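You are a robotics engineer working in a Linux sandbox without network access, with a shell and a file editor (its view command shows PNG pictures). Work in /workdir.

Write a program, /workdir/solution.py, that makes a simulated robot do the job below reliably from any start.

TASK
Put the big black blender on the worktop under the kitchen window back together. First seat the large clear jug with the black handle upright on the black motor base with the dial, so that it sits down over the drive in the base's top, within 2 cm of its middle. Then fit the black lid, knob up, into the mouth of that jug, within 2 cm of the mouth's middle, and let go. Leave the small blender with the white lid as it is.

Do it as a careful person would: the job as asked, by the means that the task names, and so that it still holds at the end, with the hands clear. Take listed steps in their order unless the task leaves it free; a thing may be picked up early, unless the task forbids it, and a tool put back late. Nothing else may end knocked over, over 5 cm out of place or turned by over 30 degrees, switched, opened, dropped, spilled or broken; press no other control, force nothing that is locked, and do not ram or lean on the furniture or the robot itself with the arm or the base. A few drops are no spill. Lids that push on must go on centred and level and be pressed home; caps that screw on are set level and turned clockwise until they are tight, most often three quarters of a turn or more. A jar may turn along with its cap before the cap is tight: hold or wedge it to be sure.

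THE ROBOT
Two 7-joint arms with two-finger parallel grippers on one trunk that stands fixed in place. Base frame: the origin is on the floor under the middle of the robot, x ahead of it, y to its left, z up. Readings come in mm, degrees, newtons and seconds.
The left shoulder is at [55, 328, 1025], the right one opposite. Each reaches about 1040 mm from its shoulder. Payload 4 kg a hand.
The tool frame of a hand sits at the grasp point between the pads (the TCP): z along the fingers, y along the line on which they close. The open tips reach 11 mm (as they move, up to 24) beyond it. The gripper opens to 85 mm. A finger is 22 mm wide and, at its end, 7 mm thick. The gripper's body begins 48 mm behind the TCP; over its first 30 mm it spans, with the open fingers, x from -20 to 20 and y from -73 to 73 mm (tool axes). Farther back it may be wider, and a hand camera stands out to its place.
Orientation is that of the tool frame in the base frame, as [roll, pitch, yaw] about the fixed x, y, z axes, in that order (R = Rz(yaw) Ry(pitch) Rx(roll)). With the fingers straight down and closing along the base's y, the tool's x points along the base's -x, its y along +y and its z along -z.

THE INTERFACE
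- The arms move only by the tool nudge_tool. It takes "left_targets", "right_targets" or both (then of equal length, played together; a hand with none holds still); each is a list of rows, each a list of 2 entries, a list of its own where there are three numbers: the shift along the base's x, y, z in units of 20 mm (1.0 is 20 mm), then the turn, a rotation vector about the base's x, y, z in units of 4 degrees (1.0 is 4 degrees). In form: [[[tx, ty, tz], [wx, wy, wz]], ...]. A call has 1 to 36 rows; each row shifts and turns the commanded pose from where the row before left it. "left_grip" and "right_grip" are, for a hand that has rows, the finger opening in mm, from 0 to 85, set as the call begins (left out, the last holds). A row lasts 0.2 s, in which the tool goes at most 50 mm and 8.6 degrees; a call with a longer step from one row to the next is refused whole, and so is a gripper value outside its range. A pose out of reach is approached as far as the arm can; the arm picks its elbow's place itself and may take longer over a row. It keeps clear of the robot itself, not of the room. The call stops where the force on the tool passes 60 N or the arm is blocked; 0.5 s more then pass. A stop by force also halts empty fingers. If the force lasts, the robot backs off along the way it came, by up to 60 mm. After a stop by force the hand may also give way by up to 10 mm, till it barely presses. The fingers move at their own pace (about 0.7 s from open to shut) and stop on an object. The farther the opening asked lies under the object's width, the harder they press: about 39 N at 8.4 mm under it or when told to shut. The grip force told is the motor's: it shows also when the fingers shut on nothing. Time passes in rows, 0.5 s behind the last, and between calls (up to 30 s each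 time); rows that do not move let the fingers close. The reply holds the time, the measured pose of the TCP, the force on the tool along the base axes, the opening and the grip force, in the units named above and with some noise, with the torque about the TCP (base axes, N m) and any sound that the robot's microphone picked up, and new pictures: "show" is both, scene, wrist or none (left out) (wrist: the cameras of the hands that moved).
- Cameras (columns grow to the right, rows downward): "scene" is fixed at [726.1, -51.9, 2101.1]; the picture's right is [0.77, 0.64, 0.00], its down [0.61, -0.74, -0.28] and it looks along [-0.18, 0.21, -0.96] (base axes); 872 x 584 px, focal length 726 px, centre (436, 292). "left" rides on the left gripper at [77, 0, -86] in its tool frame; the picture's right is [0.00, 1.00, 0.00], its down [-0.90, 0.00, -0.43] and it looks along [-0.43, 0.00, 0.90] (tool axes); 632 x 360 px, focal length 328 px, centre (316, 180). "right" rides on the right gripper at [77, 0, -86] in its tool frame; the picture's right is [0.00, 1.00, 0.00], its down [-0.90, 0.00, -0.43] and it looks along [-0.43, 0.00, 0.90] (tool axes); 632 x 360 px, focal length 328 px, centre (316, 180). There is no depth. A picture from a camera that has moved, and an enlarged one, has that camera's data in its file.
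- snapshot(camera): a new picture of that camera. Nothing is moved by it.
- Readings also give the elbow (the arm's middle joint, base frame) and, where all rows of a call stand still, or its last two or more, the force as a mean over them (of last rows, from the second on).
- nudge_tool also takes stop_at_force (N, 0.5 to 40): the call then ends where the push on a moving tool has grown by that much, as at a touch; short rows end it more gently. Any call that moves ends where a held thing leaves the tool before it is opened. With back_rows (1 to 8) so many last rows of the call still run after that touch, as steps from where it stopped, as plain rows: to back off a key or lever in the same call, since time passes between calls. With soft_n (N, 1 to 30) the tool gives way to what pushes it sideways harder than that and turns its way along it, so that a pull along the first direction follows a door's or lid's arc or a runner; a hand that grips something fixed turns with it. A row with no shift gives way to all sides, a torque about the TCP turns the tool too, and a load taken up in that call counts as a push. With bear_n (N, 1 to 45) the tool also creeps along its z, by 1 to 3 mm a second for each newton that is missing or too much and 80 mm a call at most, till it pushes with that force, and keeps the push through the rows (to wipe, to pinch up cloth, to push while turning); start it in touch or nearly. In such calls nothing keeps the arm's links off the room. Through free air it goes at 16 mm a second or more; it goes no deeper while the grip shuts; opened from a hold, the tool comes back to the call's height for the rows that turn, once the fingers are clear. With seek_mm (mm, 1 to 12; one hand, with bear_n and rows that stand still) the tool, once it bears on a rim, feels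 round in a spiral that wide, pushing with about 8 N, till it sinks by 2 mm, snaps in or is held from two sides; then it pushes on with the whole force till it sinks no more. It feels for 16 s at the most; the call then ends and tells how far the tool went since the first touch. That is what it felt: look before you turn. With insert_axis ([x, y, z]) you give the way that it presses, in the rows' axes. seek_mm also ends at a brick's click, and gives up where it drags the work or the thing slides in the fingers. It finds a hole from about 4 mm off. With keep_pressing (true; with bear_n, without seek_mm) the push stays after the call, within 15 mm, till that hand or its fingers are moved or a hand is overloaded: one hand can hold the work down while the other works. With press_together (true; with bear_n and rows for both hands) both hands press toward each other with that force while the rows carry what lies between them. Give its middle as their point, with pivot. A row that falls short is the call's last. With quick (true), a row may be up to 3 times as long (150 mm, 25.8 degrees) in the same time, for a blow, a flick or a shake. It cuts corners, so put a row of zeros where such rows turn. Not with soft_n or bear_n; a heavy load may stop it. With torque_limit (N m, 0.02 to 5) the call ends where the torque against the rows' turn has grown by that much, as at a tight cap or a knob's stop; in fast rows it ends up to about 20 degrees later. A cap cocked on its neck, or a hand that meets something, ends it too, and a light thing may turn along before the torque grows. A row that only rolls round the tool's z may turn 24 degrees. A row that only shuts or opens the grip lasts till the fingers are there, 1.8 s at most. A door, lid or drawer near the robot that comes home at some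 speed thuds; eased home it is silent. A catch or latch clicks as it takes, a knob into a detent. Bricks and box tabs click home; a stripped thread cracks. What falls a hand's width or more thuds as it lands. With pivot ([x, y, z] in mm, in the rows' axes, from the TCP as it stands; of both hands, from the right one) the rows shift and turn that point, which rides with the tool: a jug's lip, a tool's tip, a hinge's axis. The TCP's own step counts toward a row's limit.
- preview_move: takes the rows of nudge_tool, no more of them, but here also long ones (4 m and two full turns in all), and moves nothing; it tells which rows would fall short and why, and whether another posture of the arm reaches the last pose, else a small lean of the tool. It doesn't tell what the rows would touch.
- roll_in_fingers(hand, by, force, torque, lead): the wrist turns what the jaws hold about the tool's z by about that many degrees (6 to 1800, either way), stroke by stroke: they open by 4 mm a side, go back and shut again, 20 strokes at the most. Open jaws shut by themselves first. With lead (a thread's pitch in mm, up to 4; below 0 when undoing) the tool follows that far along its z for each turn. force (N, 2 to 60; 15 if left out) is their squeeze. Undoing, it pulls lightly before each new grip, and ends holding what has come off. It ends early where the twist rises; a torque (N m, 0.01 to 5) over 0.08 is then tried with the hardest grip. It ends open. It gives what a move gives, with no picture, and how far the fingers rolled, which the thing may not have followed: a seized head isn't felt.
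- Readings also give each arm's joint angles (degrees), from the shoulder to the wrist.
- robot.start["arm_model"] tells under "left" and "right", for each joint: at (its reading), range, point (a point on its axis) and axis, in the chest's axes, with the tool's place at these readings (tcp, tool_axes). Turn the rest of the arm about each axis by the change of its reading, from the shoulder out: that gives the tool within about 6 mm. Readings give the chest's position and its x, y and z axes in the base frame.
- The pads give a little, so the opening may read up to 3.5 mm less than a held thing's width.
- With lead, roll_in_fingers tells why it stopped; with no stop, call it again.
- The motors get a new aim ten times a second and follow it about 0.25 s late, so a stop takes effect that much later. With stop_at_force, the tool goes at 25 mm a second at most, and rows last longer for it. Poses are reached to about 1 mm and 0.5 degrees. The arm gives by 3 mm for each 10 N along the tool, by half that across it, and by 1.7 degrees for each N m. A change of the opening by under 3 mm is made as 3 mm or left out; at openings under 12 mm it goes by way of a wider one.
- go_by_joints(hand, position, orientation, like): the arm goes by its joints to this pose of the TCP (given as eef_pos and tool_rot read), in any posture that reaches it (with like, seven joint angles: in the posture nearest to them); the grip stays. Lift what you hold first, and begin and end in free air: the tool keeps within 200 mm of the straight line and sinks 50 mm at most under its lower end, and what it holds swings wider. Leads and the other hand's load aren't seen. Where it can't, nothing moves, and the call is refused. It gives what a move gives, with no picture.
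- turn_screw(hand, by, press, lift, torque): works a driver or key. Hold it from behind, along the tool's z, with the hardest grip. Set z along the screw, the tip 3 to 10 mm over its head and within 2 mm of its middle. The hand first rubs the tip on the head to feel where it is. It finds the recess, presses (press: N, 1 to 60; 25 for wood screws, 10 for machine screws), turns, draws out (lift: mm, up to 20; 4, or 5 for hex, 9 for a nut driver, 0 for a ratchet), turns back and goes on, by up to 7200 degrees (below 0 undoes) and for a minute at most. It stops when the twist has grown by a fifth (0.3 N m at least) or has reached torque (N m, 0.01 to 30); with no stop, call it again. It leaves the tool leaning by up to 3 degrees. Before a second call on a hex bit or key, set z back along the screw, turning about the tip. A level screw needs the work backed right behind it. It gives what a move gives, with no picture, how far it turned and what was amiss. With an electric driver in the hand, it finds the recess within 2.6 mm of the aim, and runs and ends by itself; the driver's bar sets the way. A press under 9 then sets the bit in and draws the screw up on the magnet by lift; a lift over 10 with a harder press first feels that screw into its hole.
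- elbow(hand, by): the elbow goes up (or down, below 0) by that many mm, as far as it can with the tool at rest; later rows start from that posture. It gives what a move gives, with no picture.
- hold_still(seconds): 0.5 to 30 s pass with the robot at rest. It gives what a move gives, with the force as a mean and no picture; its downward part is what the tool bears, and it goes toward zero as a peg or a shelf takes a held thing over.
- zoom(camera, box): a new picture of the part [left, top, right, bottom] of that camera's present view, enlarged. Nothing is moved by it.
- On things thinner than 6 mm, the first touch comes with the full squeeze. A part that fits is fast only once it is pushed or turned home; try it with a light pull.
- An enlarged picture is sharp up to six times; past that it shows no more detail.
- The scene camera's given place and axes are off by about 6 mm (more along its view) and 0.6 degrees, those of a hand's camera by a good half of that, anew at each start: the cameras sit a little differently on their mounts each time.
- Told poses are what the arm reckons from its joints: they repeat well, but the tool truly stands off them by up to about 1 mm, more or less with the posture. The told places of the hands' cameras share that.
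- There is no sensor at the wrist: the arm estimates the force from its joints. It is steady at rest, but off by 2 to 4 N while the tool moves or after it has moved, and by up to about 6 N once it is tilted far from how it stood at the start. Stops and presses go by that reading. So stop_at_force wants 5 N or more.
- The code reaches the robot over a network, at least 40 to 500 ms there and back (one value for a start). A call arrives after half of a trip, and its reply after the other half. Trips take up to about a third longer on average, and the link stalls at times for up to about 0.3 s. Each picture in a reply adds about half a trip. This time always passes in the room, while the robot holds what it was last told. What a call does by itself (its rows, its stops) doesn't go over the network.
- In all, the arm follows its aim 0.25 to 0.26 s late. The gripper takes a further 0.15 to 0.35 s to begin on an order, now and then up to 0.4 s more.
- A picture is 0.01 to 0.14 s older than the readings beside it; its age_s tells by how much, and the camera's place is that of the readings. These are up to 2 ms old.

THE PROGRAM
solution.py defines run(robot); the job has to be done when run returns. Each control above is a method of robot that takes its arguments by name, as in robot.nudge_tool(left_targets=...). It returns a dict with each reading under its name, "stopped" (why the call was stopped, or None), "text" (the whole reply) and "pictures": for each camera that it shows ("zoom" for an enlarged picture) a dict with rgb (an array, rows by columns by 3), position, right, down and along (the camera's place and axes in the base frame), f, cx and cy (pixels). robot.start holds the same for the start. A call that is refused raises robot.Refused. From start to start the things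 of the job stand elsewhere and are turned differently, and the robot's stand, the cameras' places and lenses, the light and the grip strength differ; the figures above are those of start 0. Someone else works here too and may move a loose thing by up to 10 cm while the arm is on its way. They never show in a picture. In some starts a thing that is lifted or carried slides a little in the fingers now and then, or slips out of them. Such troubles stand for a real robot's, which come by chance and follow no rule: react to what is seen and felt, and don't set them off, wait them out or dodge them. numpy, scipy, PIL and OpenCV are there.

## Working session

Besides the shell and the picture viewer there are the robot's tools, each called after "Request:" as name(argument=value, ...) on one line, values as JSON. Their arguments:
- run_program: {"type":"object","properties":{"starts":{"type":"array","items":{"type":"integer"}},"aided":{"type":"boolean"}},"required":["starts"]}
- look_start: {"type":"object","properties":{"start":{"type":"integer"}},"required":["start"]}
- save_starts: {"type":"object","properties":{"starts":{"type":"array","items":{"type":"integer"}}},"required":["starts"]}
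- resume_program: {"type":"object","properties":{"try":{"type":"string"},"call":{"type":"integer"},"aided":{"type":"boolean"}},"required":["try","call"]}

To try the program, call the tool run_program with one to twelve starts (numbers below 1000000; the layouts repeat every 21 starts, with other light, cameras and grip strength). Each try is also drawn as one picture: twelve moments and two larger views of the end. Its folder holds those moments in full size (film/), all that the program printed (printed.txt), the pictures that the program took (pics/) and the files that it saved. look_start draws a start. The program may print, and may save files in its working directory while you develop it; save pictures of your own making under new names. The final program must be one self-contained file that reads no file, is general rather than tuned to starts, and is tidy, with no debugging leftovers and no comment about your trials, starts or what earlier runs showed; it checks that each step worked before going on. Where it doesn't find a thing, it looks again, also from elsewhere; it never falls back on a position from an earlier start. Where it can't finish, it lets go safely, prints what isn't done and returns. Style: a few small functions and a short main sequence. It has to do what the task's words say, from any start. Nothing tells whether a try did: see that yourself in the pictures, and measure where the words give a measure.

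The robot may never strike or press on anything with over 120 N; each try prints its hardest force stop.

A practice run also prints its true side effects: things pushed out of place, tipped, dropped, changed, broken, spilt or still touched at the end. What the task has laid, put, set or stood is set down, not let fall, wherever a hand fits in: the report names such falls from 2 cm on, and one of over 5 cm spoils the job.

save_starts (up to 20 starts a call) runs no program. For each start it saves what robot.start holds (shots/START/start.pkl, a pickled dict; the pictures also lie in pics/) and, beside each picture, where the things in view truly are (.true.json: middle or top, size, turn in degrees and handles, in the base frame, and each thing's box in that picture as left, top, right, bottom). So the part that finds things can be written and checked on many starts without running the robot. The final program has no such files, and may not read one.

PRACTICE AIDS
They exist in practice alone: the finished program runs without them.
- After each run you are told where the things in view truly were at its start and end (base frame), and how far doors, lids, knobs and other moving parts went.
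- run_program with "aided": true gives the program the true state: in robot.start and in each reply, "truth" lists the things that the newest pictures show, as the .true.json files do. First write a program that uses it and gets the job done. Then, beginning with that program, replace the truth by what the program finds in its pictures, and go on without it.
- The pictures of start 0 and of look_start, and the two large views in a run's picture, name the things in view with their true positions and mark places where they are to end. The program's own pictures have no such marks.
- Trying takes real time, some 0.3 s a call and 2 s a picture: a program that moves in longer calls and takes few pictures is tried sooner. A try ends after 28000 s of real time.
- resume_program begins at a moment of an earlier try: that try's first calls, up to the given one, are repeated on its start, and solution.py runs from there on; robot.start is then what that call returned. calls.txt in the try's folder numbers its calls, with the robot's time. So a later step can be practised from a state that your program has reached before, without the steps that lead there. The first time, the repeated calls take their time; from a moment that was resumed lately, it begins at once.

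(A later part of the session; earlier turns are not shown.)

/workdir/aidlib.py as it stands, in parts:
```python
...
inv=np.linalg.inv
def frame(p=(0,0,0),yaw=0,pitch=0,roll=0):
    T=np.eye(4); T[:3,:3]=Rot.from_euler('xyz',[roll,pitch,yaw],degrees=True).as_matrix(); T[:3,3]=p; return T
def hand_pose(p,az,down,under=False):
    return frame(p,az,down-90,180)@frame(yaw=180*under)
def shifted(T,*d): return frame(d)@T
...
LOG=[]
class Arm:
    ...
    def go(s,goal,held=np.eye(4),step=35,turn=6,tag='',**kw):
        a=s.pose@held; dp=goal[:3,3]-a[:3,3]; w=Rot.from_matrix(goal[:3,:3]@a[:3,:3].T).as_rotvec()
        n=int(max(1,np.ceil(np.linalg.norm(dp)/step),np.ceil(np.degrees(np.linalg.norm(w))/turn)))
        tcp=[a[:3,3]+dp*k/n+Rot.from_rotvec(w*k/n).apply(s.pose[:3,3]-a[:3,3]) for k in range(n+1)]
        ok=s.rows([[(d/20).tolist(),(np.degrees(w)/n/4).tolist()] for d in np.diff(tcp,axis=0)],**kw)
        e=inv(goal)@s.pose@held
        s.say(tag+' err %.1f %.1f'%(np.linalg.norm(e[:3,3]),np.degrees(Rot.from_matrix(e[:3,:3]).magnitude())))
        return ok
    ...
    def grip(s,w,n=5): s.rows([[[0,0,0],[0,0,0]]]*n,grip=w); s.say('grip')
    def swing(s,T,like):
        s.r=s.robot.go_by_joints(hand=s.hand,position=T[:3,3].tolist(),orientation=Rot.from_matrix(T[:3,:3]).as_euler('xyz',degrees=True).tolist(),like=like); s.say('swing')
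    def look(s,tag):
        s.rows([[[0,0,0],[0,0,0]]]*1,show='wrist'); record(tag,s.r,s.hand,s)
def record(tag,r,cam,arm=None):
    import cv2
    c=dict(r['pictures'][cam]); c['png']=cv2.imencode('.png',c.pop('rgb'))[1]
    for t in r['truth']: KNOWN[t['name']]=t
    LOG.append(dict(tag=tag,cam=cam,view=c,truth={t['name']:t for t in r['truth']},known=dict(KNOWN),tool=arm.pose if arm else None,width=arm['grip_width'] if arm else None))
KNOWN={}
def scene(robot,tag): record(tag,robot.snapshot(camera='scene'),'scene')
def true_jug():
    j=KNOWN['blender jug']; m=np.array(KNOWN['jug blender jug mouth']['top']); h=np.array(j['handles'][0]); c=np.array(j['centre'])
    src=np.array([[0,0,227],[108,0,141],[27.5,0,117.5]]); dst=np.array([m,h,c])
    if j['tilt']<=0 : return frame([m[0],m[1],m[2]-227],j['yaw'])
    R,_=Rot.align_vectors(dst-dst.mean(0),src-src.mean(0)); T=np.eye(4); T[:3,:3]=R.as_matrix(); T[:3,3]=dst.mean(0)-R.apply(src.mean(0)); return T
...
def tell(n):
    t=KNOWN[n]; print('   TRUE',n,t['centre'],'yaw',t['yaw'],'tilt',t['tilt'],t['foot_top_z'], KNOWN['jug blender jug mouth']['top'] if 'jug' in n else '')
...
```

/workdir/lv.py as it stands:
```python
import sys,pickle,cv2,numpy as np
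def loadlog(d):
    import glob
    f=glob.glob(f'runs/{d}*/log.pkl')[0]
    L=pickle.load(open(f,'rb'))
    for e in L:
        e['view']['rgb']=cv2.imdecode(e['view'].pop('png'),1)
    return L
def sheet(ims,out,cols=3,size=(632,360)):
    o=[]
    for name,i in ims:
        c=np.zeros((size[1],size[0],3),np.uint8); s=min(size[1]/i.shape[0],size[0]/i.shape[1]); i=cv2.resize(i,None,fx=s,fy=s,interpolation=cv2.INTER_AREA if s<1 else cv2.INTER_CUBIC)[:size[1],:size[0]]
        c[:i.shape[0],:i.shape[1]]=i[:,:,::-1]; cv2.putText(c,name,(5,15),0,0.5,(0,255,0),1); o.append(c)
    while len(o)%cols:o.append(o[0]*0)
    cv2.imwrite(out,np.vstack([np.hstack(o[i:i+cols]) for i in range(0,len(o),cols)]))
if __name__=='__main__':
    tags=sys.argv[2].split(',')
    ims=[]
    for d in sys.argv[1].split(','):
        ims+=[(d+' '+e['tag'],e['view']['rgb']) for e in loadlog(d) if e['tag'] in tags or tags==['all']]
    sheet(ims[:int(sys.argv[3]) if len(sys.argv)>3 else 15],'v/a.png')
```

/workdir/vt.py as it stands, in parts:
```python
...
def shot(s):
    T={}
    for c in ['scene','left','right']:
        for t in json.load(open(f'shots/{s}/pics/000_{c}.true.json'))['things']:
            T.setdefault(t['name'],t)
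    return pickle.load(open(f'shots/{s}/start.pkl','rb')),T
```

Request:
resume_program(try="007_start0", call=29, aided=true)

```text
start 0: the program ran to its end; ended at 210 s after 101 calls; force stops 0; side effects: blender jug was dropped, not set down; picture: runs/009_start0/film.png
truly, at the start (base frame, mm): blender jug middle [513.0, 74.0, 1043.0], turned -90.0 degrees; jug blender base top [780.0, 425.0, 1080.0], turned -90.0 degrees; blender lid middle [529.0, 376.0, 946.0], turned -122.0 degrees; jug blender jug mouth top [513.0, 101.0, 1152.0], turned -90.0 degrees; dishwasher tablet middle [351.0, 572.0, 937.0], turned 1.0 degrees; dishwasher tablet dish middle [368.0, 586.0, 935.0], turned 0.0 degrees; jug blender paddle middle [513.0, 101.0, 943.0], turned to 0.0 degrees (shut 0.0, open 360.0); air fryer right start button middle [664.0, -170.0, 1189.0], slid to -0.0 (shut 0.0, open 2.0); blender cup middle [710.0, 250.0, 1138.0], turned -90.0 degrees; jug blender speed dial middle [678.0, 425.0, 985.0], turned to 0.0 degrees (shut 0.0, open 120.0); cup lid middle [710.0, 250.0, 1213.0], turned -90.0 degrees; personal blender middle [710.0, 250.0, 1004.0], turned -90.0 degrees; air fryer left start button middle [664.0, 80.0, 1189.0], slid to -0.0 (shut 0.0, open 2.0); air fryer heat dial middle [657.0, -45.0, 1189.0], turned to 0.0 degrees (shut 0.0, open 210.0); strawberry middle [576.0, 644.0, 944.0], turned -88.0 degrees; strawberry middle [617.0, 643.0, 944.0], turned -93.0 degrees
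truly, at the end (base frame, mm): blender jug middle [343.0, 55.0, 118.0], turned 41.0 degrees; jug blender base top [780.0, 425.0, 1080.0], turned -90.0 degrees; blender lid middle [529.0, 376.0, 946.0], turned -122.0 degrees; jug blender jug mouth top [323.0, 37.0, 227.0], turned 41.0 degrees; air fryer right start button middle [664.0, -170.0, 1189.0], slid to -0.0 (shut 0.0, open 2.0); air fryer heat dial middle [657.0, -45.0, 1189.0], turned to 0.0 degrees (shut 0.0, open 210.0); air fryer left start button middle [664.0, 80.0, 1189.0], slid to -0.0 (shut 0.0, open 2.0)
truly, parts that move: jug blender paddle turns from 0 (shut) to 360 (open) degrees: 0 at the start, -0.3 to 0.4 on the way, 0.3 at the end; air fryer right start button slides from 0 (shut) to 2 (open) mm: -0 at the start, -0 to -0 on the way, -0 at the end; jug blender speed dial turns from 0 (shut) to 120 (open) degrees: 0 at the start, 0 to 0 on the way, 0 at the end; air fryer left start button slides from 0 (shut) to 2 (open) mm: -0 at the start, -0 to -0 on the way, -0 at the end; air fryer heat dial turns from 0 (shut) to 210 (open) degrees: 0 at the start, 0 to 0 on the way, 0 at the end; personal blender mix button slides from 0 (shut) to 2 (open) mm: -0 at the start, -0 to -0 on the way, -0 at the end; air fryer left basket slides from 0 (shut) to 200 (open) mm: 0 at the start, 0 to 0 on the way, 0 at the end; personal blender paddle turns from 0 (shut) to 360 (open) degrees: 0 at the start, 0 to 0 on the way, 0 at the end
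   4] el [-120  252 1397] F [-5.4, 11.4, 47.6] w 19.9
180.2 l grip [ 414.   89. 1137.] q [-28 -25 -69 143 145  27   4] el [-105  251 1404] F [6.0, 3.8, 2.0] w 48.4
181.9 l  err 0.6 0.4 [ 320.  115. 1158.] q [ -8 -50 -44 144 138  -1   9] el [-265  289 1290] F [5.5, 4.0, -0.2] w 48.4
   TRUE blender jug [389.0, 88.0, 1036.0] yaw 165.0 tilt 8 [905.0, 1167.0] [401.0, 81.0, 1148.0]
===== plain
!! heard: thud, thud
183.9 l  err 1.4 0.6 [ 171.  132. 1153.] q [ -7 -67 -28 121 157 -67  -5] el [-325  288 1189] F [5.7, 2.8, 1.3] w 48.4
185.1 l pre err 0.3 0.7 [ 234.  125. 1095.] q [-12 -61 -36 132 151 -50  -1] el [-302  260 1228] F [5.2, 3.0, 3.0] w 48.4
188.8 l at err 0.8 0.2 [ 310.  107. 1033.] q [-22 -45 -56 141 138 -20   7] el [-222  223 1319] F [4.6, 4.7, 2.5] w 48.4
   TRUE blender jug [343.0, 55.0, 118.0] yaw 41.0 tilt 0 [0.0, 235.0] [323.0, 37.0, 227.0]
192.3 l grip [ 310.  107. 1033.] q [-22 -45 -56 141 138 -20   7] el [-222  223 1319] F [4.7, 4.8, 2.5] w 0.0
193.7 l  err 0.6 0.1 [ 311.  107. 1074.] q [-21 -47 -48 135 143 -30   7] el [-234  223 1306] F [4.4, 1.9, 1.0] w 0.0
   TRUE blender jug [343.0, 55.0, 118.0] yaw 41.0 tilt 0 [0.0, 235.0] [323.0, 37.0, 227.0]
196.3 l  err 1.1 0.1 [ 310.  207. 1072.] q [ -8 -45 -22 144 151 -28  19] el [-236  296 1322] F [5.3, 2.6, 1.0] w 0.0
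198.1 l  err 1.0 0.3 [ 310.  107. 1094.] q [-21 -48 -45 132 145 -34   7] el [-236  223 1304] F [4.4, 3.0, 0.2] w 0.0
199.1 l  err 0.7 0.2 [ 310.  108. 1073.] q [-21 -47 -48 135 143 -30   7] el [-234  224 1306] F [4.6, 3.2, 2.7] w 0.0
   TRUE blender jug [343.0, 55.0, 118.0] yaw 41.0 tilt 0 [0.0, 235.0] [323.0, 37.0, 227.0]
201.0 l  err 1.2 0.4 [ 310.  206. 1072.] q [ -8 -44 -22 144 152 -28  17] el [-235  297 1324] F [3.7, 2.2, 2.3] w 0.0
202.8 l  err 1.0 0.3 [ 310.  108. 1094.] q [-20 -48 -45 132 146 -34   6] el [-236  227 1306] F [5.3, 3.1, 2.1] w 0.0
203.8 l  err 0.9 0.3 [ 311.  108. 1074.] q [-21 -47 -48 135 144 -30   6] el [-234  223 1306] F [4.7, 3.6, 1.7] w 0.0
   TRUE blender jug [343.0, 55.0, 118.0] yaw 41.0 tilt 0 [0.0, 235.0] [323.0, 37.0, 227.0]
205.6 l  err 0.8 0.2 [ 310.  107. 1034.] q [-22 -45 -56 141 138 -20   7] el [-222  225 1319] F [3.0, 3.8, 3.2] w 0.0
207.8 l grip [ 310.  107. 1034.] q [-22 -45 -56 141 138 -20   7] el [-222  225 1320] F [3.0, 3.8, 3.0] w 48.4
209.6 l  err 0.2 0.2 [ 233.  125. 1095.] q [-11 -61 -36 133 150 -49   1] el [-304  263 1225] F [4.8, 3.0, 0.9] w 48.4
   TRUE blender jug [343.0, 55.0, 118.0] yaw 41.0 tilt 0 [0.0, 235.0] [323.0, 37.0, 227.0]
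```

```bash
cd /workdir; cut -c1-170 runs/009_start0/printed.txt | grep -v 'l  err' | head -80
```

```text
===== f60
 71.3 l pre err 1.3 0.4 [ 371.   42. 1120.] q [ 72  29   9  71  34 105  60] el [ 128  134 1391] F [0.8, -0.1, 0.5] w 48.4
 74.7 l at err 0.6 0.3 [ 407.  102. 1050.] q [67 27  9 88 35 89 55] el [ 140  156 1400] F [0.7, 0.5, 1.3] w 48.4
   TRUE blender jug [487.0, 100.0, 1043.0] yaw 179.0 tilt 0 [925.0, 1160.0] [515.0, 100.0, 1152.0]
 78.0 l grip [ 407.  102. 1051.] q [67 26 10 88 36 88 54] el [ 139  159 1401] F [0.5, 0.8, 1.6] w 20.4
   TRUE blender jug [485.0, 100.0, 1078.0] yaw 178.0 tilt 3 [955.0, 1201.0] [518.0, 98.0, 1186.0]
   TRUE blender jug [483.0, 89.0, 1068.0] yaw 171.0 tilt 16 [926.0, 1210.0] [528.0, 109.0, 1170.0]
   TRUE blender jug [483.0, 90.0, 1068.0] yaw 171.0 tilt 16 [925.0, 1210.0] [528.0, 109.0, 1170.0]
 93.8 l grip [ 407.  101. 1055.] q [68 26 10 90 37 88 53] el [ 132  163 1404] F [0.5, 0.2, 0.3] w 47.6
   TRUE blender jug [486.0, 72.0, 1043.0] yaw 167.0 tilt 0 [925.0, 1160.0] [512.0, 66.0, 1152.0]
===== f45
 98.6 l pre err 1.0 0.3 [ 353.   56. 1126.] q [72 13  1 90 38 88 72] el [  93  243 1435] F [1.2, 1.2, 1.6] w 47.6
102.0 l at err 0.6 0.3 [ 407.   91. 1050.] q [ 68  15   6 102  41  71  70] el [ 107  231 1431] F [1.6, 0.7, 0.3] w 47.6
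   TRUE blender jug [486.0, 72.0, 1043.0] yaw 167.0 tilt 0 [925.0, 1160.0] [512.0, 66.0, 1152.0]
105.1 l grip [ 407.   90. 1050.] q [ 68  14   6 103  42  70  69] el [ 105  235 1432] F [5.3, 0.3, 0.6] w 19.9
   TRUE blender jug [484.0, 74.0, 1072.0] yaw 166.0 tilt 5 [945.0, 1198.0] [520.0, 68.0, 1179.0]
   TRUE blender jug [484.0, 73.0, 1074.0] yaw 166.0 tilt 4 [948.0, 1200.0] [519.0, 69.0, 1182.0]
   TRUE blender jug [484.0, 72.0, 1071.0] yaw 166.0 tilt 7 [939.0, 1202.0] [523.0, 71.0, 1177.0]
122.7 l grip [ 405.   88. 1054.] q [ 67  14   5 102  42  71  68] el [ 106  235 1432] F [2.3, 1.6, -0.2] w 47.9
   TRUE blender jug [483.0, 69.0, 1043.0] yaw 164.0 tilt 0 [925.0, 1160.0] [509.0, 62.0, 1152.0]
===== steep
128.2 l pre err 0.6 0.1 [ 352.  107. 1194.] q [ 73 -13  14  99  26  71 134] el [  37  423 1434] F [3.3, 2.5, 0.8] w 47.9
131.6 l at err 0.4 0.3 [ 403.   92. 1110.] q [ 69  -6  21 109  24  51 138] el [  50  373 1443] F [1.8, 2.3, 2.6] w 47.9
   TRUE blender jug [483.0, 69.0, 1043.0] yaw 164.0 tilt 0 [925.0, 1160.0] [509.0, 62.0, 1152.0]
134.7 l grip [ 403.   92. 1111.] q [ 69  -6  21 109  24  52 138] el [  50  374 1443] F [2.4, 2.4, 4.1] w 19.9
   TRUE blender jug [467.0, 74.0, 1061.0] yaw 164.0 tilt 17 [921.0, 1202.0] [523.0, 58.0, 1158.0]
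   TRUE blender jug [456.0, 74.0, 1059.0] yaw 163.0 tilt 14 [921.0, 1197.0] [507.0, 61.0, 1159.0]
   TRUE blender jug [461.0, 73.0, 1057.0] yaw 162.0 tilt 11 [923.0, 1192.0] [506.0, 61.0, 1160.0]
151.1 l grip [ 402.   91. 1123.] q [ 69  -7  20 108  25  53 136] el [  47  380 1442] F [3.4, 2.0, 2.1] w 47.9
   TRUE blender jug [476.0, 70.0, 1043.0] yaw 164.0 tilt 0 [925.0, 1160.0] [503.0, 63.0, 1152.0]
===== top
156.5 l pre err 0.6 0.4 [ 320.  115. 1157.] q [ 53 -17 -35 145  86  61  50] el [ -11  436 1426] F [4.9, 2.8, 0.0] w 47.9
160.2 l at err 0.5 0.4 [ 415.   89. 1136.] q [ 22  -4 -42 143 116  52  34] el [  30  349 1444] F [3.8, 1.9, 0.2] w 47.9
   TRUE blender jug [476.0, 70.0, 1043.0] yaw 164.0 tilt 0 [925.0, 1160.0] [503.0, 63.0, 1152.0]
163.4 l grip [ 414.   89. 1136.] q [ 22  -4 -42 144 116  53  34] el [  33  348 1444] F [3.9, 2.8, 0.3] w 19.9
   TRUE blender jug [449.0, 79.0, 1075.0] yaw 164.0 tilt 16 [935.0, 1215.0] [504.0, 63.0, 1173.0]
!! left hand out of reach, approached as far as the arm can: row 5 (row 5: joint 4, 5 at its end (1 is at the shoulder); short by 11.0 mm and 0.0 degrees)
   TRUE blender jug [443.0, 81.0, 1070.0] yaw 164.0 tilt 20 [927.0, 1214.0] [504.0, 65.0, 1165.0]
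!! left hand out of reach, approached as far as the arm can: row 5 (row 5: joint 4, 5 at its end (1 is at the shoulder); short by 11.0 mm and 0.0 degrees)
   TRUE blender jug [443.0, 82.0, 1071.0] yaw 164.0 tilt 20 [927.0, 1214.0] [504.0, 65.0, 1165.0]
180.2 l grip [ 414.   89. 1137.] q [-28 -25 -69 143 145  27   4] el [-105  251 1404] F [6.0, 3.8, 2.0] w 48.4
   TRUE blender jug [389.0, 88.0, 1036.0] yaw 165.0 tilt 8 [905.0, 1167.0] [401.0, 81.0, 1148.0]
===== plain
!! heard: thud, thud
185.1 l pre err 0.3 0.7 [ 234.  125. 1095.] q [-12 -61 -36 132 151 -50  -1] el [-302  260 1228] F [5.2, 3.0, 3.0] w 48.4
188.8 l at err 0.8 0.2 [ 310.  107. 1033.] q [-22 -45 -56 141 138 -20   7] el [-222  223 1319] F [4.6, 4.7, 2.5] w 48.4
   TRUE blender jug [343.0, 55.0, 118.0] yaw 41.0 tilt 0 [0.0, 235.0] [323.0, 37.0, 227.0]
192.3 l grip [ 310.  107. 1033.] q [-22 -45 -56 141 138 -20   7] el [-222  223 1319] F [4.7, 4.8, 2.5] w 0.0
   TRUE blender jug [343.0, 55.0, 118.0] yaw 41.0 tilt 0 [0.0, 235.0] [323.0, 37.0, 227.0]
   TRUE blender jug [343.0, 55.0, 118.0] yaw 41.0 tilt 0 [0.0, 235.0] [323.0, 37.0, 227.0]
   TRUE blender jug [343.0, 55.0, 118.0] yaw 41.0 tilt 0 [0.0, 235.0] [323.0, 37.0, 227.0]
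207.8 l grip [ 310.  107. 1034.] q [-22 -45 -56 141 138 -20   7] el [-222  225 1320] F [3.0, 3.8, 3.0] w 48.4
   TRUE blender jug [343.0, 55.0, 118.0] yaw 41.0 tilt 0 [0.0, 235.0] [323.0, 37.0, 227.0]
```

```bash
cd /workdir && python3 lv.py 009 f60pre,f60at,f60lift,f45pre,f45at,f45lift,steeppre,steepat,steeplift 9
```

```text
(no output)
```

View /workdir/v/a.png

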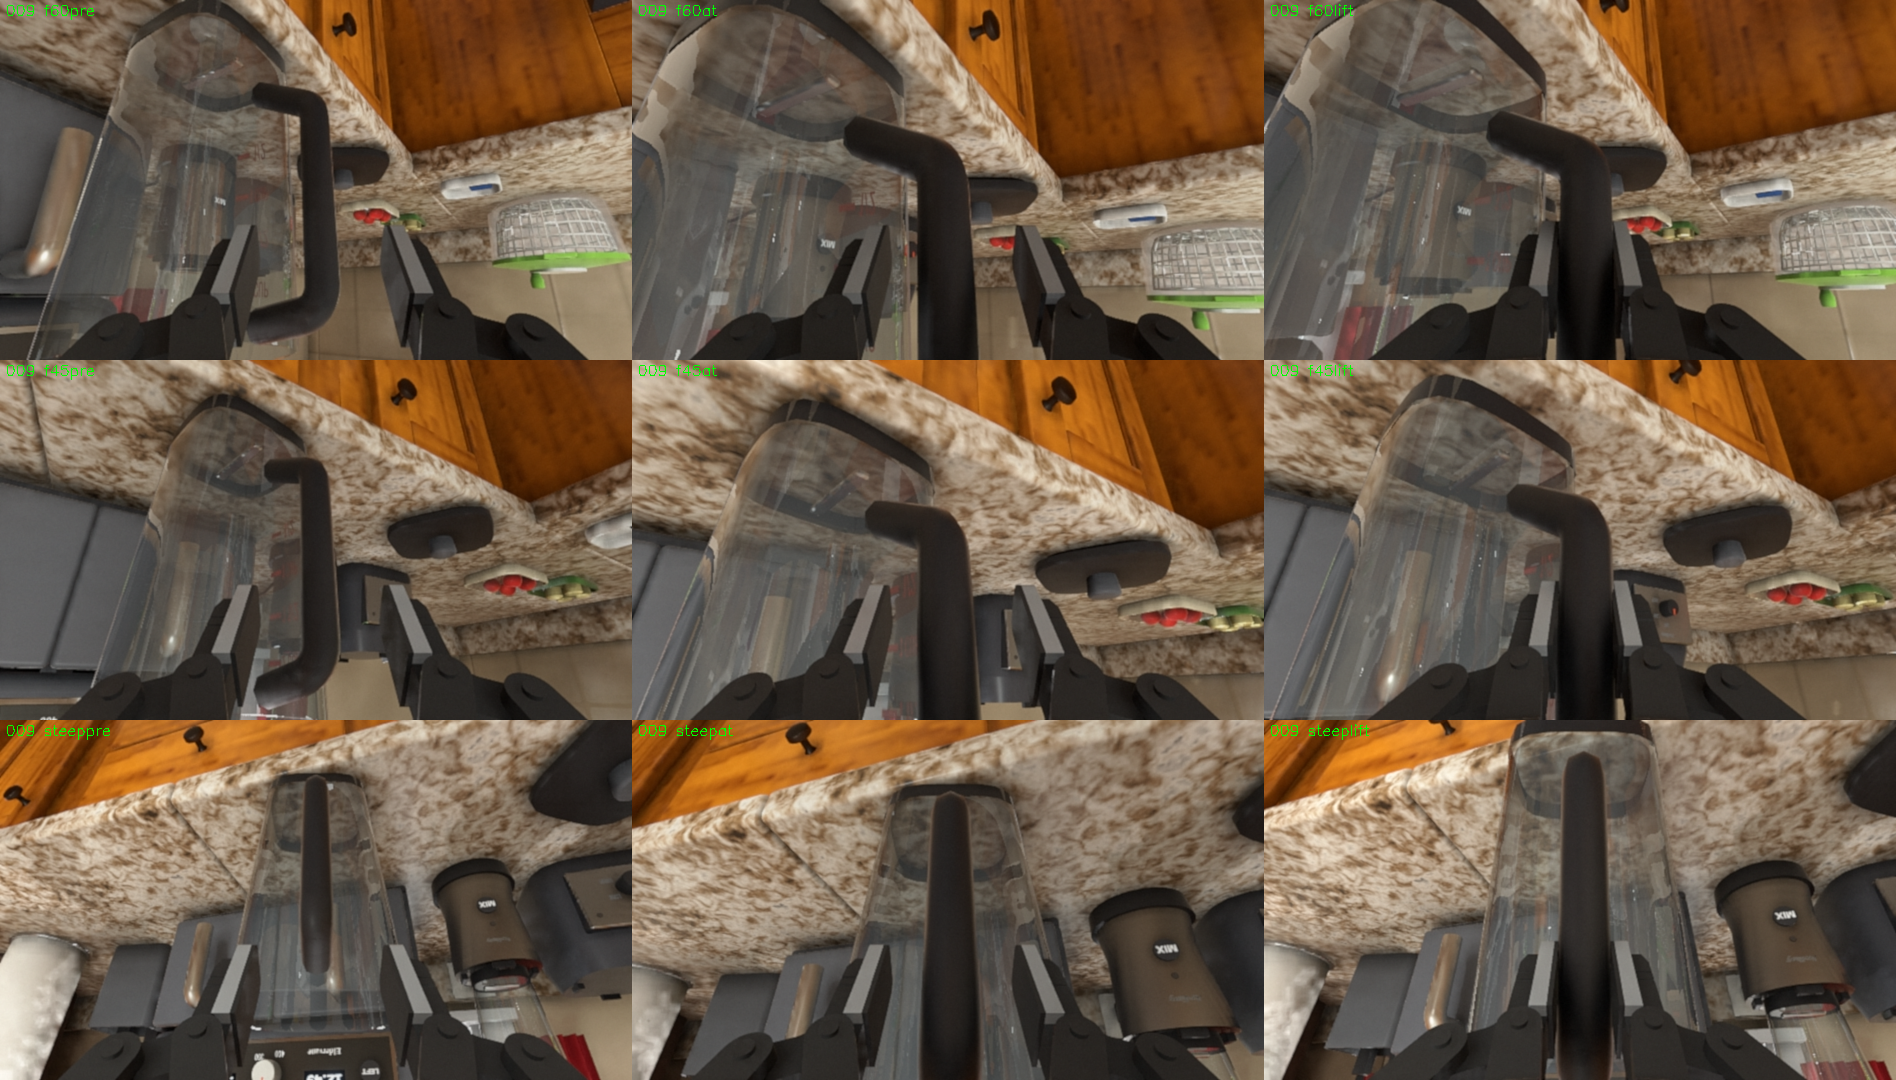

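```bash
cd /workdir && python3 -c "
from vt import *
for s in range(21):
    st,T=shot(s)
    b=T.get('jug blender base',{}).get('top'); m=T.get('jug blender jug mouth',{}).get('top'); l=T.get('blender lid',{})
    if b is None: 
        st2,T2=shot(s+21) if s+21<40 else (None,{}); b=T2.get('jug blender base',{}).get('top')
    o=np.array(b[:2])-[780,425] if b else np.zeros(2)
    print(s,'base',b,'jug',m and m[:2],m and (np.array(m[:2])-o),T.get('blender jug',{}).get('yaw'),'lid',l.get('centre'),l and np.array(l['centre'][:2])-o,l.get('yaw'))
"; cat kin.py k2.py; grep -n 'TRUE' runs/007_start0/printed.txt | head -30 | cut -c1-150
```

```text
0 base [780.0, 425.0, 1080.0] jug [513.0, 101.0] [513. 101.] -90.0 lid [529.0, 376.0, 946.0] [529. 376.] -122.0
1 base [780.0, 475.0, 1080.0] jug [564.0, 275.0] [564. 225.] -90.0 lid [591.0, 467.0, 946.0] [591. 417.] -6.0
2 base [680.0, 425.0, 1080.0] jug [436.0, 298.0] [536. 298.] -90.0 lid [450.0, 488.0, 946.0] [550. 488.] 89.0
3 base [780.0, 425.0, 1080.0] jug [507.0, 98.0] [507.  98.] -90.0 lid [506.0, 408.0, 946.0] [506. 408.] -89.0
4 base [830.0, 425.0, 1080.0] jug [544.0, 20.0] [494.  20.] -90.0 lid [584.0, 303.0, 946.0] [534. 303.] 13.0
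5 base [830.0, 425.0, 1080.0] jug [548.0, -78.0] [498. -78.] -90.0 lid [566.0, 333.0, 946.0] [516. 333.] -68.0
6 base [830.0, 425.0, 1080.0] jug [567.0, -62.0] [517. -62.] -90.0 lid [566.0, 214.0, 946.0] [516. 214.] -118.0
7 base [680.0, 425.0, 1080.0] jug [454.0, 159.0] [554. 159.] -90.0 lid [473.0, 445.0, 946.0] [573. 445.] 68.0
8 base [730.0, 425.0, 1080.0] jug [488.0, -47.0] [538. -47.] -90.0 lid [492.0, 445.0, 946.0] [542. 445.] 118.0
9 base [730.0, 475.0, 1080.0] jug [476.0, 69.0] [526.  19.] -90.0 lid [545.0, 466.0, 946.0] [595. 416.] -96.0
10 base [730.0, 425.0, 1080.0] jug [516.0, 175.0] [566. 175.] -90.0 lid [508.0, 449.0, 946.0] [558. 449.] 128.0
11 base [730.0, 525.0, 1080.0] jug [517.0, 58.0] [567. -42.] -90.0 lid [472.0, 504.0, 946.0] [522. 404.] -166.0
12 base [780.0, 425.0, 1080.0] jug [509.0, 190.0] [509. 190.] -90.0 lid [536.0, 425.0, 946.0] [536. 425.] -172.0
13 base [780.0, 425.0, 1080.0] jug [546.0, 152.0] [546. 152.] -90.0 lid [545.0, 467.0, 946.0] [545. 467.] -36.0
14 base [730.0, 425.0, 1080.0] jug [474.0, -76.0] [524. -76.] -90.0 lid [481.0, 346.0, 946.0] [531. 346.] 51.0
15 base [830.0, 425.0, 1080.0] jug [553.0, -34.0] [503. -34.] -90.0 lid [596.0, 420.0, 946.0] [546. 420.] 110.0
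16 base [780.0, 425.0, 1080.0] jug [546.0, -78.0] [546. -78.] -90.0 lid [605.0, 440.0, 946.0] [605. 440.] 92.0
17 base [830.0, 425.0, 1080.0] jug [561.0, -8.0] [511.  -8.] -90.0 lid [597.0, 366.0, 946.0] [547. 366.] 69.0
18 base [730.0, 425.0, 1080.0] jug [470.0, -36.0] [520. -36.] -90.0 lid [500.0, 286.0, 946.0] [550. 286.] -169.0
19 base [780.0, 475.0, 1080.0] jug [568.0, 324.0] [568. 274.] -90.0 lid [563.0, 526.0, 946.0] [563. 476.] 99.0
20 base [730.0, 425.0, 1080.0] jug [474.0, 123.0] [524. 123.] -90.0 lid [505.0, 480.0, 946.0] [555. 480.] 77.0
import numpy as np, pickle
from scipy.spatial.transform import Rotation as Rot
from lib import tool
def rotm(a,t):
    K=np.array([[0,-a[2],a[1]],[a[2],0,-a[0]],[-a[1],a[0],0]])
    return np.eye(3)+np.sin(t)*K+(1-np.cos(t))*K@K
class Kin:
    def __init__(s,start,hand):
        m=start['arm_model'][hand]; c=np.array(start['chest position'])
        s.q0=np.array(m['at']); s.lim=np.array(m['range']); s.P=np.array(m['point'])+c
        s.A=np.array(m['axis']); s.A/=np.linalg.norm(s.A,axis=1)[:,None]
        s.tcp=np.array(m['tcp'])+c; s.R0=Rot.from_matrix(np.array(m['tool_axes']).T).as_matrix()
    def fk(s,q):
        R=np.eye(3); t=np.zeros(3); P=[];A=[]
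        for i in range(7):
            P.append(R@s.P[i]+t); A.append(R@s.A[i])
            Ri=rotm(s.A[i],np.radians(q[i]-s.q0[i]))
            t=t+R@(s.P[i]-Ri@s.P[i]); R=R@Ri
        return R@s.tcp+t, R@s.R0, np.array(P), np.array(A)
    def ik(s,p,R,q,it=60,margin=3):
        q=np.array(q,float)
        for k in range(it):
            pp,RR,P,A=s.fk(q)
            e=np.r_[(p-pp)/300,Rot.from_matrix(R@RR.T).as_rotvec()]
            n=np.linalg.norm(e)
            if n<1e-3: return q,True
            J=np.vstack([np.cross(A,pp-P).T/300,A.T])
            e*=min(1,0.4/n)
            w=np.ones(7)
            for _ in range(3):
                Jw=J*w
                dq=np.degrees(Jw.T@np.linalg.solve(Jw@Jw.T+1e-3*np.eye(6),e))
                bad=((q+dq<s.lim[:,0]+margin)&(dq<0))|((q+dq>s.lim[:,1]-margin)&(dq>0))
                if not bad.any(): break
                w[bad]=0
            q=np.clip(q+dq,s.lim[:,0]+margin,s.lim[:,1]-margin)
        return q,False
    def any(s,p,R,n=12,rng=np.random.default_rng(0)):
        out=[]
        for k in range(n):
            q,ok=s.ik(np.array(p,float),R,s.q0 if k==0 else rng.uniform(s.lim[:,0],s.lim[:,1]))
            if ok: out.append(q)
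        return out
if __name__=='__main__':
    st=pickle.load(open('shots/0/start.pkl','rb'))
    K=Kin(st,'left')
    print(K.fk([-134.3, 11.7, -129.3, 110.7, 7.0, 47.8, -175.8])[:2])
    print(K.fk([0]*7))
    K=Kin(st,'right')
    print(K.fk([0]*7))
from kin import *
np.set_printoptions(precision=0,suppress=True,linewidth=200)
st=pickle.load(open('shots/0/start.pkl','rb'))
def sweep(K,p,R,seed):
    """walk the self-motion; return list of q"""
    lim=K.lim.copy(); K.lim=np.array([[-999,999]]*7)
    q,ok=K.ik(np.array(p,float),R,seed,it=200); out=[]
    if ok:
      for sg in (1,-1):
        qq=q.copy(); prev=None; o=[]
        for i in range(9):
            pp,RR,P,A=K.fk(qq); J=np.vstack([np.cross(A,pp-P).T/300,A.T]); n=np.linalg.svd(J)[2][-1]
            e0=P[3]; ax=P[5]-P[1]; ax/=np.linalg.norm(ax); tang=np.cross(ax,e0-P[1]); r=np.linalg.norm(tang)
            v=sum(np.cross(A[j],e0-P[j])*n[j] for j in range(3)); rate=v@tang/r/r
            tot=0
            while tot<10:
                pp,RR,P,A=K.fk(qq); J=np.vstack([np.cross(A,pp-P).T/300,A.T]); n=np.linalg.svd(J)[2][-1]
                tang=np.cross(ax,P[3]-P[1]); v=sum(np.cross(A[j],P[3]-P[j])*n[j] for j in range(3)); rate=v@tang/r/r
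                stp=min(3,(10.001-tot)/max(abs(rate),1e-3)); qq,_=K.ik(np.array(p,float),R,qq+sg*np.sign(rate)*n*stp); tot+=abs(rate)*stp
            o.append(qq.copy())
        out=o[::-1]+[q]+out if sg==-1 else o
    K.lim=lim
    return out
if __name__=='__main__':
  K=Kin(st,'left')
  for name,p,R in [('pick far right',[438,-78,1065],tool(0,45,180)),('pick near',[328,298,1065],tool(0,45,180)),('pick 19',[460,324,1065],tool(0,45,180)),('place 830',[722,425,1230],tool(0,45,180)),('place 680',[572,425,1230],tool(0,45,180)),('place 730/525',[622,525,1230],tool(0,45,180))]:
    print(name)
    for q in sweep(K,p,R,[0,0,0,90,0,45,180])[2:-2:2]: print('  ',q,K.fk(q)[2][3])
6:   TRUE blender jug [513.0, 74.0, 1043.0] yaw -90.0 tilt 0 [925.0, 1160.0] [513.0, 101.0, 1152.0]
11:   TRUE blender jug [513.0, 73.0, 1060.0] yaw -90.0 tilt 1 [941.0, 1180.0] [513.0, 102.0, 1170.0]
14:   TRUE blender jug [481.0, 104.0, 1053.0] yaw -179.0 tilt 8 [922.0, 1183.0] [522.0, 103.0, 1158.0]
20:   TRUE blender jug [487.0, 100.0, 1043.0] yaw 179.0 tilt 0 [925.0, 1160.0] [515.0, 100.0, 1152.0]
24:   TRUE blender jug [487.0, 100.0, 1043.0] yaw 179.0 tilt 0 [925.0, 1160.0] [515.0, 100.0, 1152.0]
29:   TRUE blender jug [488.0, 100.0, 1061.0] yaw 179.0 tilt 1 [941.0, 1180.0] [517.0, 99.0, 1170.0]
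33:   TRUE blender jug [502.0, 426.0, 1139.0] yaw -179.0 tilt 69 [1006.0, 1271.0] [615.0, 426.0, 1154.0]
36:   TRUE blender jug [717.0, 424.0, 1162.0] yaw 180.0 tilt 46 [1011.0, 1313.0] [815.0, 422.0, 1218.0]
40:   TRUE blender jug [736.0, 425.0, 1198.0] yaw -180.0 tilt 18 [1056.0, 1339.0] [796.0, 424.0, 1294.0]
46:   TRUE blender jug [638.0, 441.0, 1051.0] yaw 176.0 tilt 11 [919.0, 1182.0] [663.0, 461.0, 1159.0]
51:   TRUE blender lid [548.0, 350.0, 946.0] yaw -130.0 tilt 0 [925.0, 967.0] 
60:   TRUE blender lid [548.0, 347.0, 946.0] yaw -128.0 tilt 0 [925.0, 967.0] 
63:   TRUE blender lid [548.0, 347.0, 946.0] yaw -128.0 tilt 0 [925.0, 967.0] 
71:   TRUE blender lid [548.0, 347.0, 946.0] yaw -125.0 tilt 0 [925.0, 967.0] 
74:   TRUE blender lid [548.0, 347.0, 946.0] yaw -125.0 tilt 0 [925.0, 967.0] 
82:   TRUE blender lid [550.0, 342.0, 946.0] yaw -122.0 tilt 0 [925.0, 967.0] 
86:   TRUE blender lid [550.0, 342.0, 946.0] yaw -122.0 tilt 0 [925.0, 967.0] 
89:   TRUE blender lid [550.0, 342.0, 946.0] yaw -122.0 tilt 0 [925.0, 967.0] 
91:   TRUE blender lid [550.0, 342.0, 946.0] yaw -122.0 tilt 0 [925.0, 967.0] 
93:   TRUE blender lid [550.0, 342.0, 946.0] yaw -122.0 tilt 0 [925.0, 967.0] 
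94:   TRUE blender jug [643.0, 422.0, 1043.0] yaw 180.0 tilt 0 [925.0, 1160.0] [671.0, 422.0, 1152.0]
97:   TRUE blender lid [550.0, 342.0, 946.0] yaw -122.0 tilt 0 [925.0, 967.0] 
101:   TRUE blender lid [550.0, 342.0, 946.0] yaw -122.0 tilt 0 [925.0, 967.0] 
102:   TRUE blender jug [643.0, 422.0, 1043.0] yaw 180.0 tilt 0 [925.0, 1160.0] [671.0, 422.0, 1152.0]
```

```bash
cd /workdir && cat > ex6.py <<'E'
def run(robot):
    try: job(robot)
    finally: pickle.dump(LOG,open('log.pkl','wb'))
def tilt(robot,tag):
    scene(robot,tag); tell('blender jug')
def job(robot):
    L,R=Arm(robot,'left'),Arm(robot,'right')
    record('start',robot.start,'scene')
    for A in (L,R):
        T=A.pose; T[0,3]=270; T[2,3]=1200; A.go(T)
    L.swing(hand_pose([330,330,1330],-10,35),[0,-20,0,110,0,40,0]); L.look('Ltop')
    jug=true_jug()
    G=hand_pose([8,-66.5,235],0,35)
    L.go(shifted(jug@G,0,120,120),grip=50); L.look('far')
    L.go(shifted(jug@G,0,0,45),tag='pre'); L.look('pre')
    L.go(shifted(jug@G,0,0,-2),step=10); L.look('at0')
    L.go(shifted(jug@G,0,0,-35),step=2,stop_at_force=5,tag='touch'); L.look('touch'); tell('blender jug')
    L.go(shifted(L.pose,0,0,4)); print('depth',(inv(jug)@L.pose)[:3,3])
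    L.grip(0); P=L.pose; L.look('shut'); tell('blender jug')
    L.go(shifted(P,0,0,40),step=10); L.look('lift'); tell('blender jug'); print(L.r['text'])
    for k in range(3):
        L.go(shifted(P,0,100,40),step=20); L.go(shifted(P,0,0,60),step=20); L.go(shifted(P,0,0,40),step=20); tilt(robot,'shake')
    if KNOWN['blender jug']['tilt']>6: L.go(shifted(P,0,0,1),step=8); return
    base=frame(KNOWN['jug blender base']['top']); lane=base[0,3]-265
    held=inv(L.pose)@true_jug()
    L.go(frame([lane,101,1095],-90),held,step=20,tag='up')
    L.go(frame([lane,425,1095],-45),held,step=20,tag='lane'); L.look('lane'); tell('blender jug')
    L.go(frame([lane+50,425,1095],0),held,step=20,turn=4,tag='front'); L.look('front'); tell('blender jug')
    held=inv(L.pose)@true_jug()
    if KNOWN['blender jug']['tilt']>6: return
    L.go(frame(base[:3,3]+[-100,0,15],0),held,step=15); L.look('half')
    L.go(frame(base[:3,3]+[0,0,15],0),held,step=15,tag='hover'); L.look('hover'); tell('blender jug')
    held=inv(L.pose)@true_jug()
    L.go(frame(base[:3,3]+[0,0,12],0),held,step=5)
    L.go(shifted(L.pose,0,0,-22),step=3,stop_at_force=6,tag='down'); L.look('seated'); tell('blender jug')
    L.grip(40); L.go(shifted(L.pose,0,0,45),step=10); L.look('free'); L.go(shifted(L.pose,-150,0,0),step=20); L.look('back'); tell('blender jug')
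E
cat aidlib.py ex6.py > solution.py
```

```text
(no output)
```

Request:
run_program(starts=[0], aided=true)

```text
start 0: the program ran to its end; ended at 78 s after 46 calls; force stops 0; side effects: none; picture: runs/010_start0/film.png
truly, at the start (base frame, mm): blender jug middle [513.0, 74.0, 1043.0], turned -90.0 degrees; jug blender base top [780.0, 425.0, 1080.0], turned -90.0 degrees; blender lid middle [529.0, 376.0, 946.0], turned -122.0 degrees; jug blender jug mouth top [513.0, 101.0, 1152.0], turned -90.0 degrees; dishwasher tablet middle [351.0, 572.0, 937.0], turned 1.0 degrees; dishwasher tablet dish middle [368.0, 586.0, 935.0], turned 0.0 degrees; jug blender paddle middle [513.0, 101.0, 943.0], turned to 0.0 degrees (shut 0.0, open 360.0); air fryer right start button middle [664.0, -170.0, 1189.0], slid to -0.0 (shut 0.0, open 2.0); blender cup middle [710.0, 250.0, 1138.0], turned -90.0 degrees; jug blender speed dial middle [678.0, 425.0, 985.0], turned to 0.0 degrees (shut 0.0, open 120.0); cup lid middle [710.0, 250.0, 1213.0], turned -90.0 degrees; personal blender middle [710.0, 250.0, 1004.0], turned -90.0 degrees; air fryer left start button middle [664.0, 80.0, 1189.0], slid to -0.0 (shut 0.0, open 2.0); air fryer heat dial middle [657.0, -45.0, 1189.0], turned to 0.0 degrees (shut 0.0, open 210.0); strawberry middle [576.0, 644.0, 944.0], turned -88.0 degrees; strawberry middle [617.0, 643.0, 944.0], turned -93.0 degrees
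truly, at the end (base frame, mm): blender jug middle [808.0, 423.0, 1198.0], turned 0.0 degrees; jug blender base top [780.0, 425.0, 1080.0], turned -90.0 degrees; blender lid middle [529.0, 376.0, 946.0], turned -122.0 degrees; jug blender jug mouth top [780.0, 423.0, 1307.0], turned 0.0 degrees; cup lid middle [710.0, 250.0, 1213.0], turned -90.0 degrees; blender cup middle [710.0, 250.0, 1138.0], turned -90.0 degrees; jug blender paddle middle [780.0, 423.0, 1098.0], turned to -0.3 degrees (shut 0.0, open 360.0); air fryer left start button middle [664.0, 80.0, 1189.0], slid to -0.0 (shut 0.0, open 2.0); jug blender speed dial middle [678.0, 425.0, 985.0], turned to 0.0 degrees (shut 0.0, open 120.0); personal blender middle [710.0, 250.0, 1004.0], turned -90.0 degrees; jug blender middle [780.0, 425.0, 1006.0], turned -90.0 degrees; air fryer right start button middle [664.0, -170.0, 1189.0], slid to -0.0 (shut 0.0, open 2.0); air fryer heat dial middle [657.0, -45.0, 1189.0], turned to 0.0 degrees (shut 0.0, open 210.0)
truly, parts that move: jug blender paddle turns from 0 (shut) to 360 (open) degrees: 0 at the start, -0.6 to 0 on the way, -0.3 at the end; air fryer right start button slides from 0 (shut) to 2 (open) mm: -0 at the start, -0 to -0 on the way, -0 at the end; jug blender speed dial turns from 0 (shut) to 120 (open) degrees: 0 at the start, 0 to 0 on the way, 0 at the end; air fryer left start button slides from 0 (shut) to 2 (open) mm: -0 at the start, -0 to -0 on the way, -0 at the end; air fryer heat dial turns from 0 (shut) to 210 (open) degrees: 0 at the start, 0 to 0 on the way, 0 at the end; air fryer right basket slides from 0 (shut) to 200 (open) mm: 0 at the start, 0 to 0 on the way, 0 at the end; personal blender paddle turns from 0 (shut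) to 360 (open) degrees: 0 at the start, 0 to 0 on the way, 0 at the end; personal blender mix button slides from 0 (shut) to 2 (open) mm: -0 at the start, -0 to -0 on the way, -0 at the end

 40.9 l  err 1.1 0.2 [ 446.   94. 1187.] q [120 -26  99  95 -29  65  84] el [ 162  480 1405] F [3.5, 3.3, -5.4] w 5.3
   TRUE blender jug [507.0, 73.0, 1079.0] yaw -90.0 tilt 2 [959.0, 1200.0] [512.0, 101.0, 1189.0]
 42.6 l  err 1.1 0.3 [ 448.  193. 1186.] q [110 -30  99  91 -26  76  89] el [ 143  520 1391] F [3.0, 2.3, -5.4] w 5.3
 44.4 l  err 1.0 0.2 [ 447.   92. 1207.] q [120 -25  99  92 -29  68  82] el [ 158  474 1408] F [3.9, 5.1, -5.9] w 5.3
 45.2 l  err 0.6 0.2 [ 447.   93. 1187.] q [120 -27  99  94 -29  65  83] el [ 164  481 1404] F [2.5, 4.1, -4.6] w 5.3
   TRUE blender jug [507.0, 73.0, 1080.0] yaw -90.0 tilt 2 [959.0, 1201.0] [512.0, 100.0, 1190.0]
 48.4 l up err 1.8 0.1 [ 451.   92. 1318.] q [123 -22  99  72 -29  81  70] el [ 151  448 1418] F [2.4, 5.2, -4.2] w 5.3
 53.1 l lane err 1.0 0.2 [ 475.  374. 1315.] q [ 56 -18  74  83 -32  76  69] el [  -2  440 1426] F [3.7, 2.9, -4.3] w 3.9
   TRUE blender jug [536.0, 406.0, 1205.0] yaw -44.0 tilt 1 [1085.0, 1324.0] [518.0, 423.0, 1315.0]
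 57.1 l front err 1.6 0.2 [ 573.  361. 1316.] q [17 -8 17 88  4 44  1] el [   9  351 1442] F [4.0, 2.0, -4.5] w 3.9
   TRUE blender jug [594.0, 426.0, 1206.0] yaw 1.0 tilt 1 [1087.0, 1326.0] [569.0, 426.0, 1317.0]
 61.0 l  err 1.7 0.6 [ 684.  360. 1322.] q [14  8 20 73 -8 43 10] el [ 117  322 1442] F [3.1, 2.5, -4.6] w 3.9
 63.8 l hover err 0.5 0.1 [ 783.  359. 1322.] q [  8  22  19  54 -14  48  12] el [ 222  314 1413] F [4.2, 3.3, -4.5] w 3.9
   TRUE blender jug [808.0, 426.0, 1210.0] yaw -1.0 tilt 1 [1092.0, 1329.0] [781.0, 425.0, 1320.0]
 66.2 l  err 2.5 0.2 [ 784.  358. 1320.] q [  8  22  19  55 -14  47  11] el [ 221  313 1413] F [2.6, 1.7, -4.2] w 3.1
STOP stopped in row 8 (left hand): the force on the tool changed by as much as was asked; the commanded pose now lies on the row's line, as far along as the tool got
 68.3 l down err 11.2 0.2 [ 782.  358. 1310.] q [  8  22  19  58 -14  45  12] el [ 217  313 1415] F [3.5, 1.4, -2.1] w 3.1
   TRUE blender jug [808.0, 425.0, 1198.0] yaw 0.0 tilt 0 [1080.0, 1316.0] [780.0, 425.0, 1308.0]
 72.8 l grip [ 782.  359. 1310.] q [  8  22  19  58 -14  45  12] el [ 217  313 1415] F [4.7, 1.7, 0.2] w 40.0
 74.4 l  err 0.5 0.1 [ 782.  359. 1355.] q [  7  24  19  46 -14  55  10] el [ 232  316 1409] F [4.6, 2.1, 0.3] w 40.0
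 77.5 l  err 0.2 0.1 [ 632.  358. 1355.] q [14  1 18 75 -3 47  6] el [  68  334 1446] F [4.3, 2.8, 0.8] w 40.0
   TRUE blender jug [808.0, 423.0, 1198.0] yaw 0.0 tilt 0 [1080.0, 1315.0] [780.0, 423.0, 1307.0]
```

```bash
cd /workdir && head -48 runs/010_start0/printed.txt | cut -c1-170; python3 lv.py 010 Ltop,far,pre,touch,shut,lift,lane,front,half,hover,seated,back 12
```

```text
  1.4 l  err 0.4 0.2 [ 270.  335. 1200.] q [ -82  -24  -41   88  -17  109 -143] el [  28  159 1408] F [1.4, 1.5, -0.3] w 85.1
  2.8 r  err 0.6 0.3 [ 270. -336. 1201.] q [ -93   27 -133   88   21  110  144] el [  35 -515 1402] F [-1.4, 0.3, -0.9] w 85.1
 11.7 l swing [ 330.  330. 1330.] q [  0 -37   8  99 -12  65  19] el [-195  337 1360] F [4.0, 3.1, 3.0] w 85.1
 16.0 l  err 0.7 0.2 [ 447.  212. 1280.] q [111 -28  99  74 -27  91  78] el [ 141  503 1400] F [2.2, 3.0, -0.6] w 50.4
 18.4 l pre err 0.5 0.3 [ 446.   93. 1205.] q [121 -25 100  91 -30  69  81] el [ 160  471 1409] F [3.4, 3.2, 0.1] w 50.4
 20.9 l  err 0.5 0.2 [ 446.   93. 1158.] q [122 -28 102  98 -29  62  86] el [ 172  484 1400] F [2.1, 4.5, 1.6] w 50.4
STOP stopped in row 11 (left hand): the force on the tool changed by as much as was asked; the commanded pose now lies on the row's line, as far along as the tool got
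 24.5 l touch err 17.7 0.4 [ 447.   93. 1143.] q [122 -29 102 100 -28  60  87] el [ 178  491 1395] F [0.1, 2.7, 1.7] w 50.4
   TRUE blender jug [513.0, 74.0, 1043.0] yaw -90.0 tilt 0 [925.0, 1160.0] [513.0, 101.0, 1152.0]
 26.1 l  err 0.2 0.1 [ 447.   93. 1147.] q [122 -29 101 100 -29  60  87] el [ 176  490 1396] F [1.0, 3.1, -0.7] w 50.4
depth [  7.8 -66.3 221.9]
 28.6 l grip [ 447.   93. 1147.] q [122 -29 101 100 -28  60  87] el [ 175  491 1397] F [2.9, 1.9, 1.2] w 5.6
   TRUE blender jug [511.0, 73.0, 1043.0] yaw -91.0 tilt 0 [925.0, 1160.0] [511.0, 100.0, 1152.0]
 31.0 l  err 0.6 1.1 [ 447.   93. 1186.] q [121 -27 100  94 -28  66  82] el [ 166  481 1403] F [1.6, 2.8, -3.8] w 5.3
   TRUE blender jug [506.0, 74.0, 1079.0] yaw -90.0 tilt 3 [958.0, 1200.0] [512.0, 101.0, 1188.0]
clock: 31.8
left_eef_pos: [447.2, 93.4, 1186.3]
left_tool_rot: [-179.8, -55.0, -90.2]
left_force: [1.4, 4.0, -5.1]
left_mean force: [1.31, 4.1, -4.74]
left_wrist_torque: [-0.18, 0.41, -0.28]
left_grip_width: 5.3
left_gripper_force: 37.1
left_joint angles: [120.9, -26.7, 99.4, 94.1, -28.4, 65.6, 82.4]
left_elbow: [165.0, 481.0, 1404.1]
right_eef_pos: [270.5, -335.6, 1200.3]
right_tool_rot: [-179.9, -0.1, 179.9]
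right_force: [-0.8, 0.9, -0.2]
right_mean force: [-0.71, 0.88, -0.18]
right_wrist_torque: [-0.1, -0.08, 0.17]
right_grip_width: 85.1
right_gripper_force: 0.1
right_joint angles: [-92.5, 26.8, -132.6, 88.1, 20.7, 109.7, 143.8]
right_elbow: [36.0, -515.1, 1403.0]
left joints allow a turn about the tool's z of: [170.0, -270.0]
chest position: [0.2, -0.2, 1025.0]
chest axes: [[1.0, 0.0, -0.0001], [0.0, 1.0, 0.0], [0.0001, 0.0, 1.0]]
 33.5 l  err 0.9 0.2 [ 447.  192. 1187.] q [109 -30  99  92 -26  76  89] el [ 140  520 1392] F [2.9, 1.6, -6.1] w 5.3
 35.3 l  err 0.9 0.2 [ 448.   93. 1207.] q [120 -26  99  91 -29  68  82] el [ 160  475 1407] F [1.5, 2.7, -5.4] w 5.3
 36.1 l  err 1.2 0.4 [ 446.   92. 1187.] q [120 -26 100  95 -30  65  84] el [ 160  476 1407] F [2.4, 3.2, -4.2] w 5.3
   TRUE blender jug [507.0, 73.0, 1080.0] yaw -90.0 tilt 2 [960.0, 1200.0] [511.0, 101.0, 1190.0]
 38.0 l  err 0.4 0.1 [ 447.  193. 1186.] q [109 -31  98  92 -25  76  88] el [ 141  523 1390] F [2.3, 0.8, -6.6] w 5.3
 39.8 l  err 0.8 0.1 [ 448.   94. 1207.] q [120 -25  99  91 -30  68  82] el [ 158  473 1409] F [1.9, 2.6, -4.8] w 5.3
 40.9 l  err 1.1 0.2 [ 446.   94. 1187.] q [120 -26  99  95 -29  65  84] el [ 162  480 1405] F [3.5, 3.3, -5.4] w 5.3
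   TRUE blender jug [507.0, 73.0, 1079.0] yaw -90.0 tilt 2 [959.0, 1200.0] [512.0, 101.0, 1189.0]
 42.6 l  err 1.1 0.3 [ 448.  193. 1186.] q [110 -30  99  91 -26  76  89] el [ 143  520 1391] F [3.0, 2.3, -5.4] w 5.3
 44.4 l  err 1.0 0.2 [ 447.   92. 1207.] q [120 -25  99  92 -29  68  82] el [ 158  474 1408] F [3.9, 5.1, -5.9] w 5.3
 45.2 l  err 0.6 0.2 [ 447.   93. 1187.] q [120 -27  99  94 -29  65  83] el [ 164  481 1404] F [2.5, 4.1, -4.6] w 5.3
```

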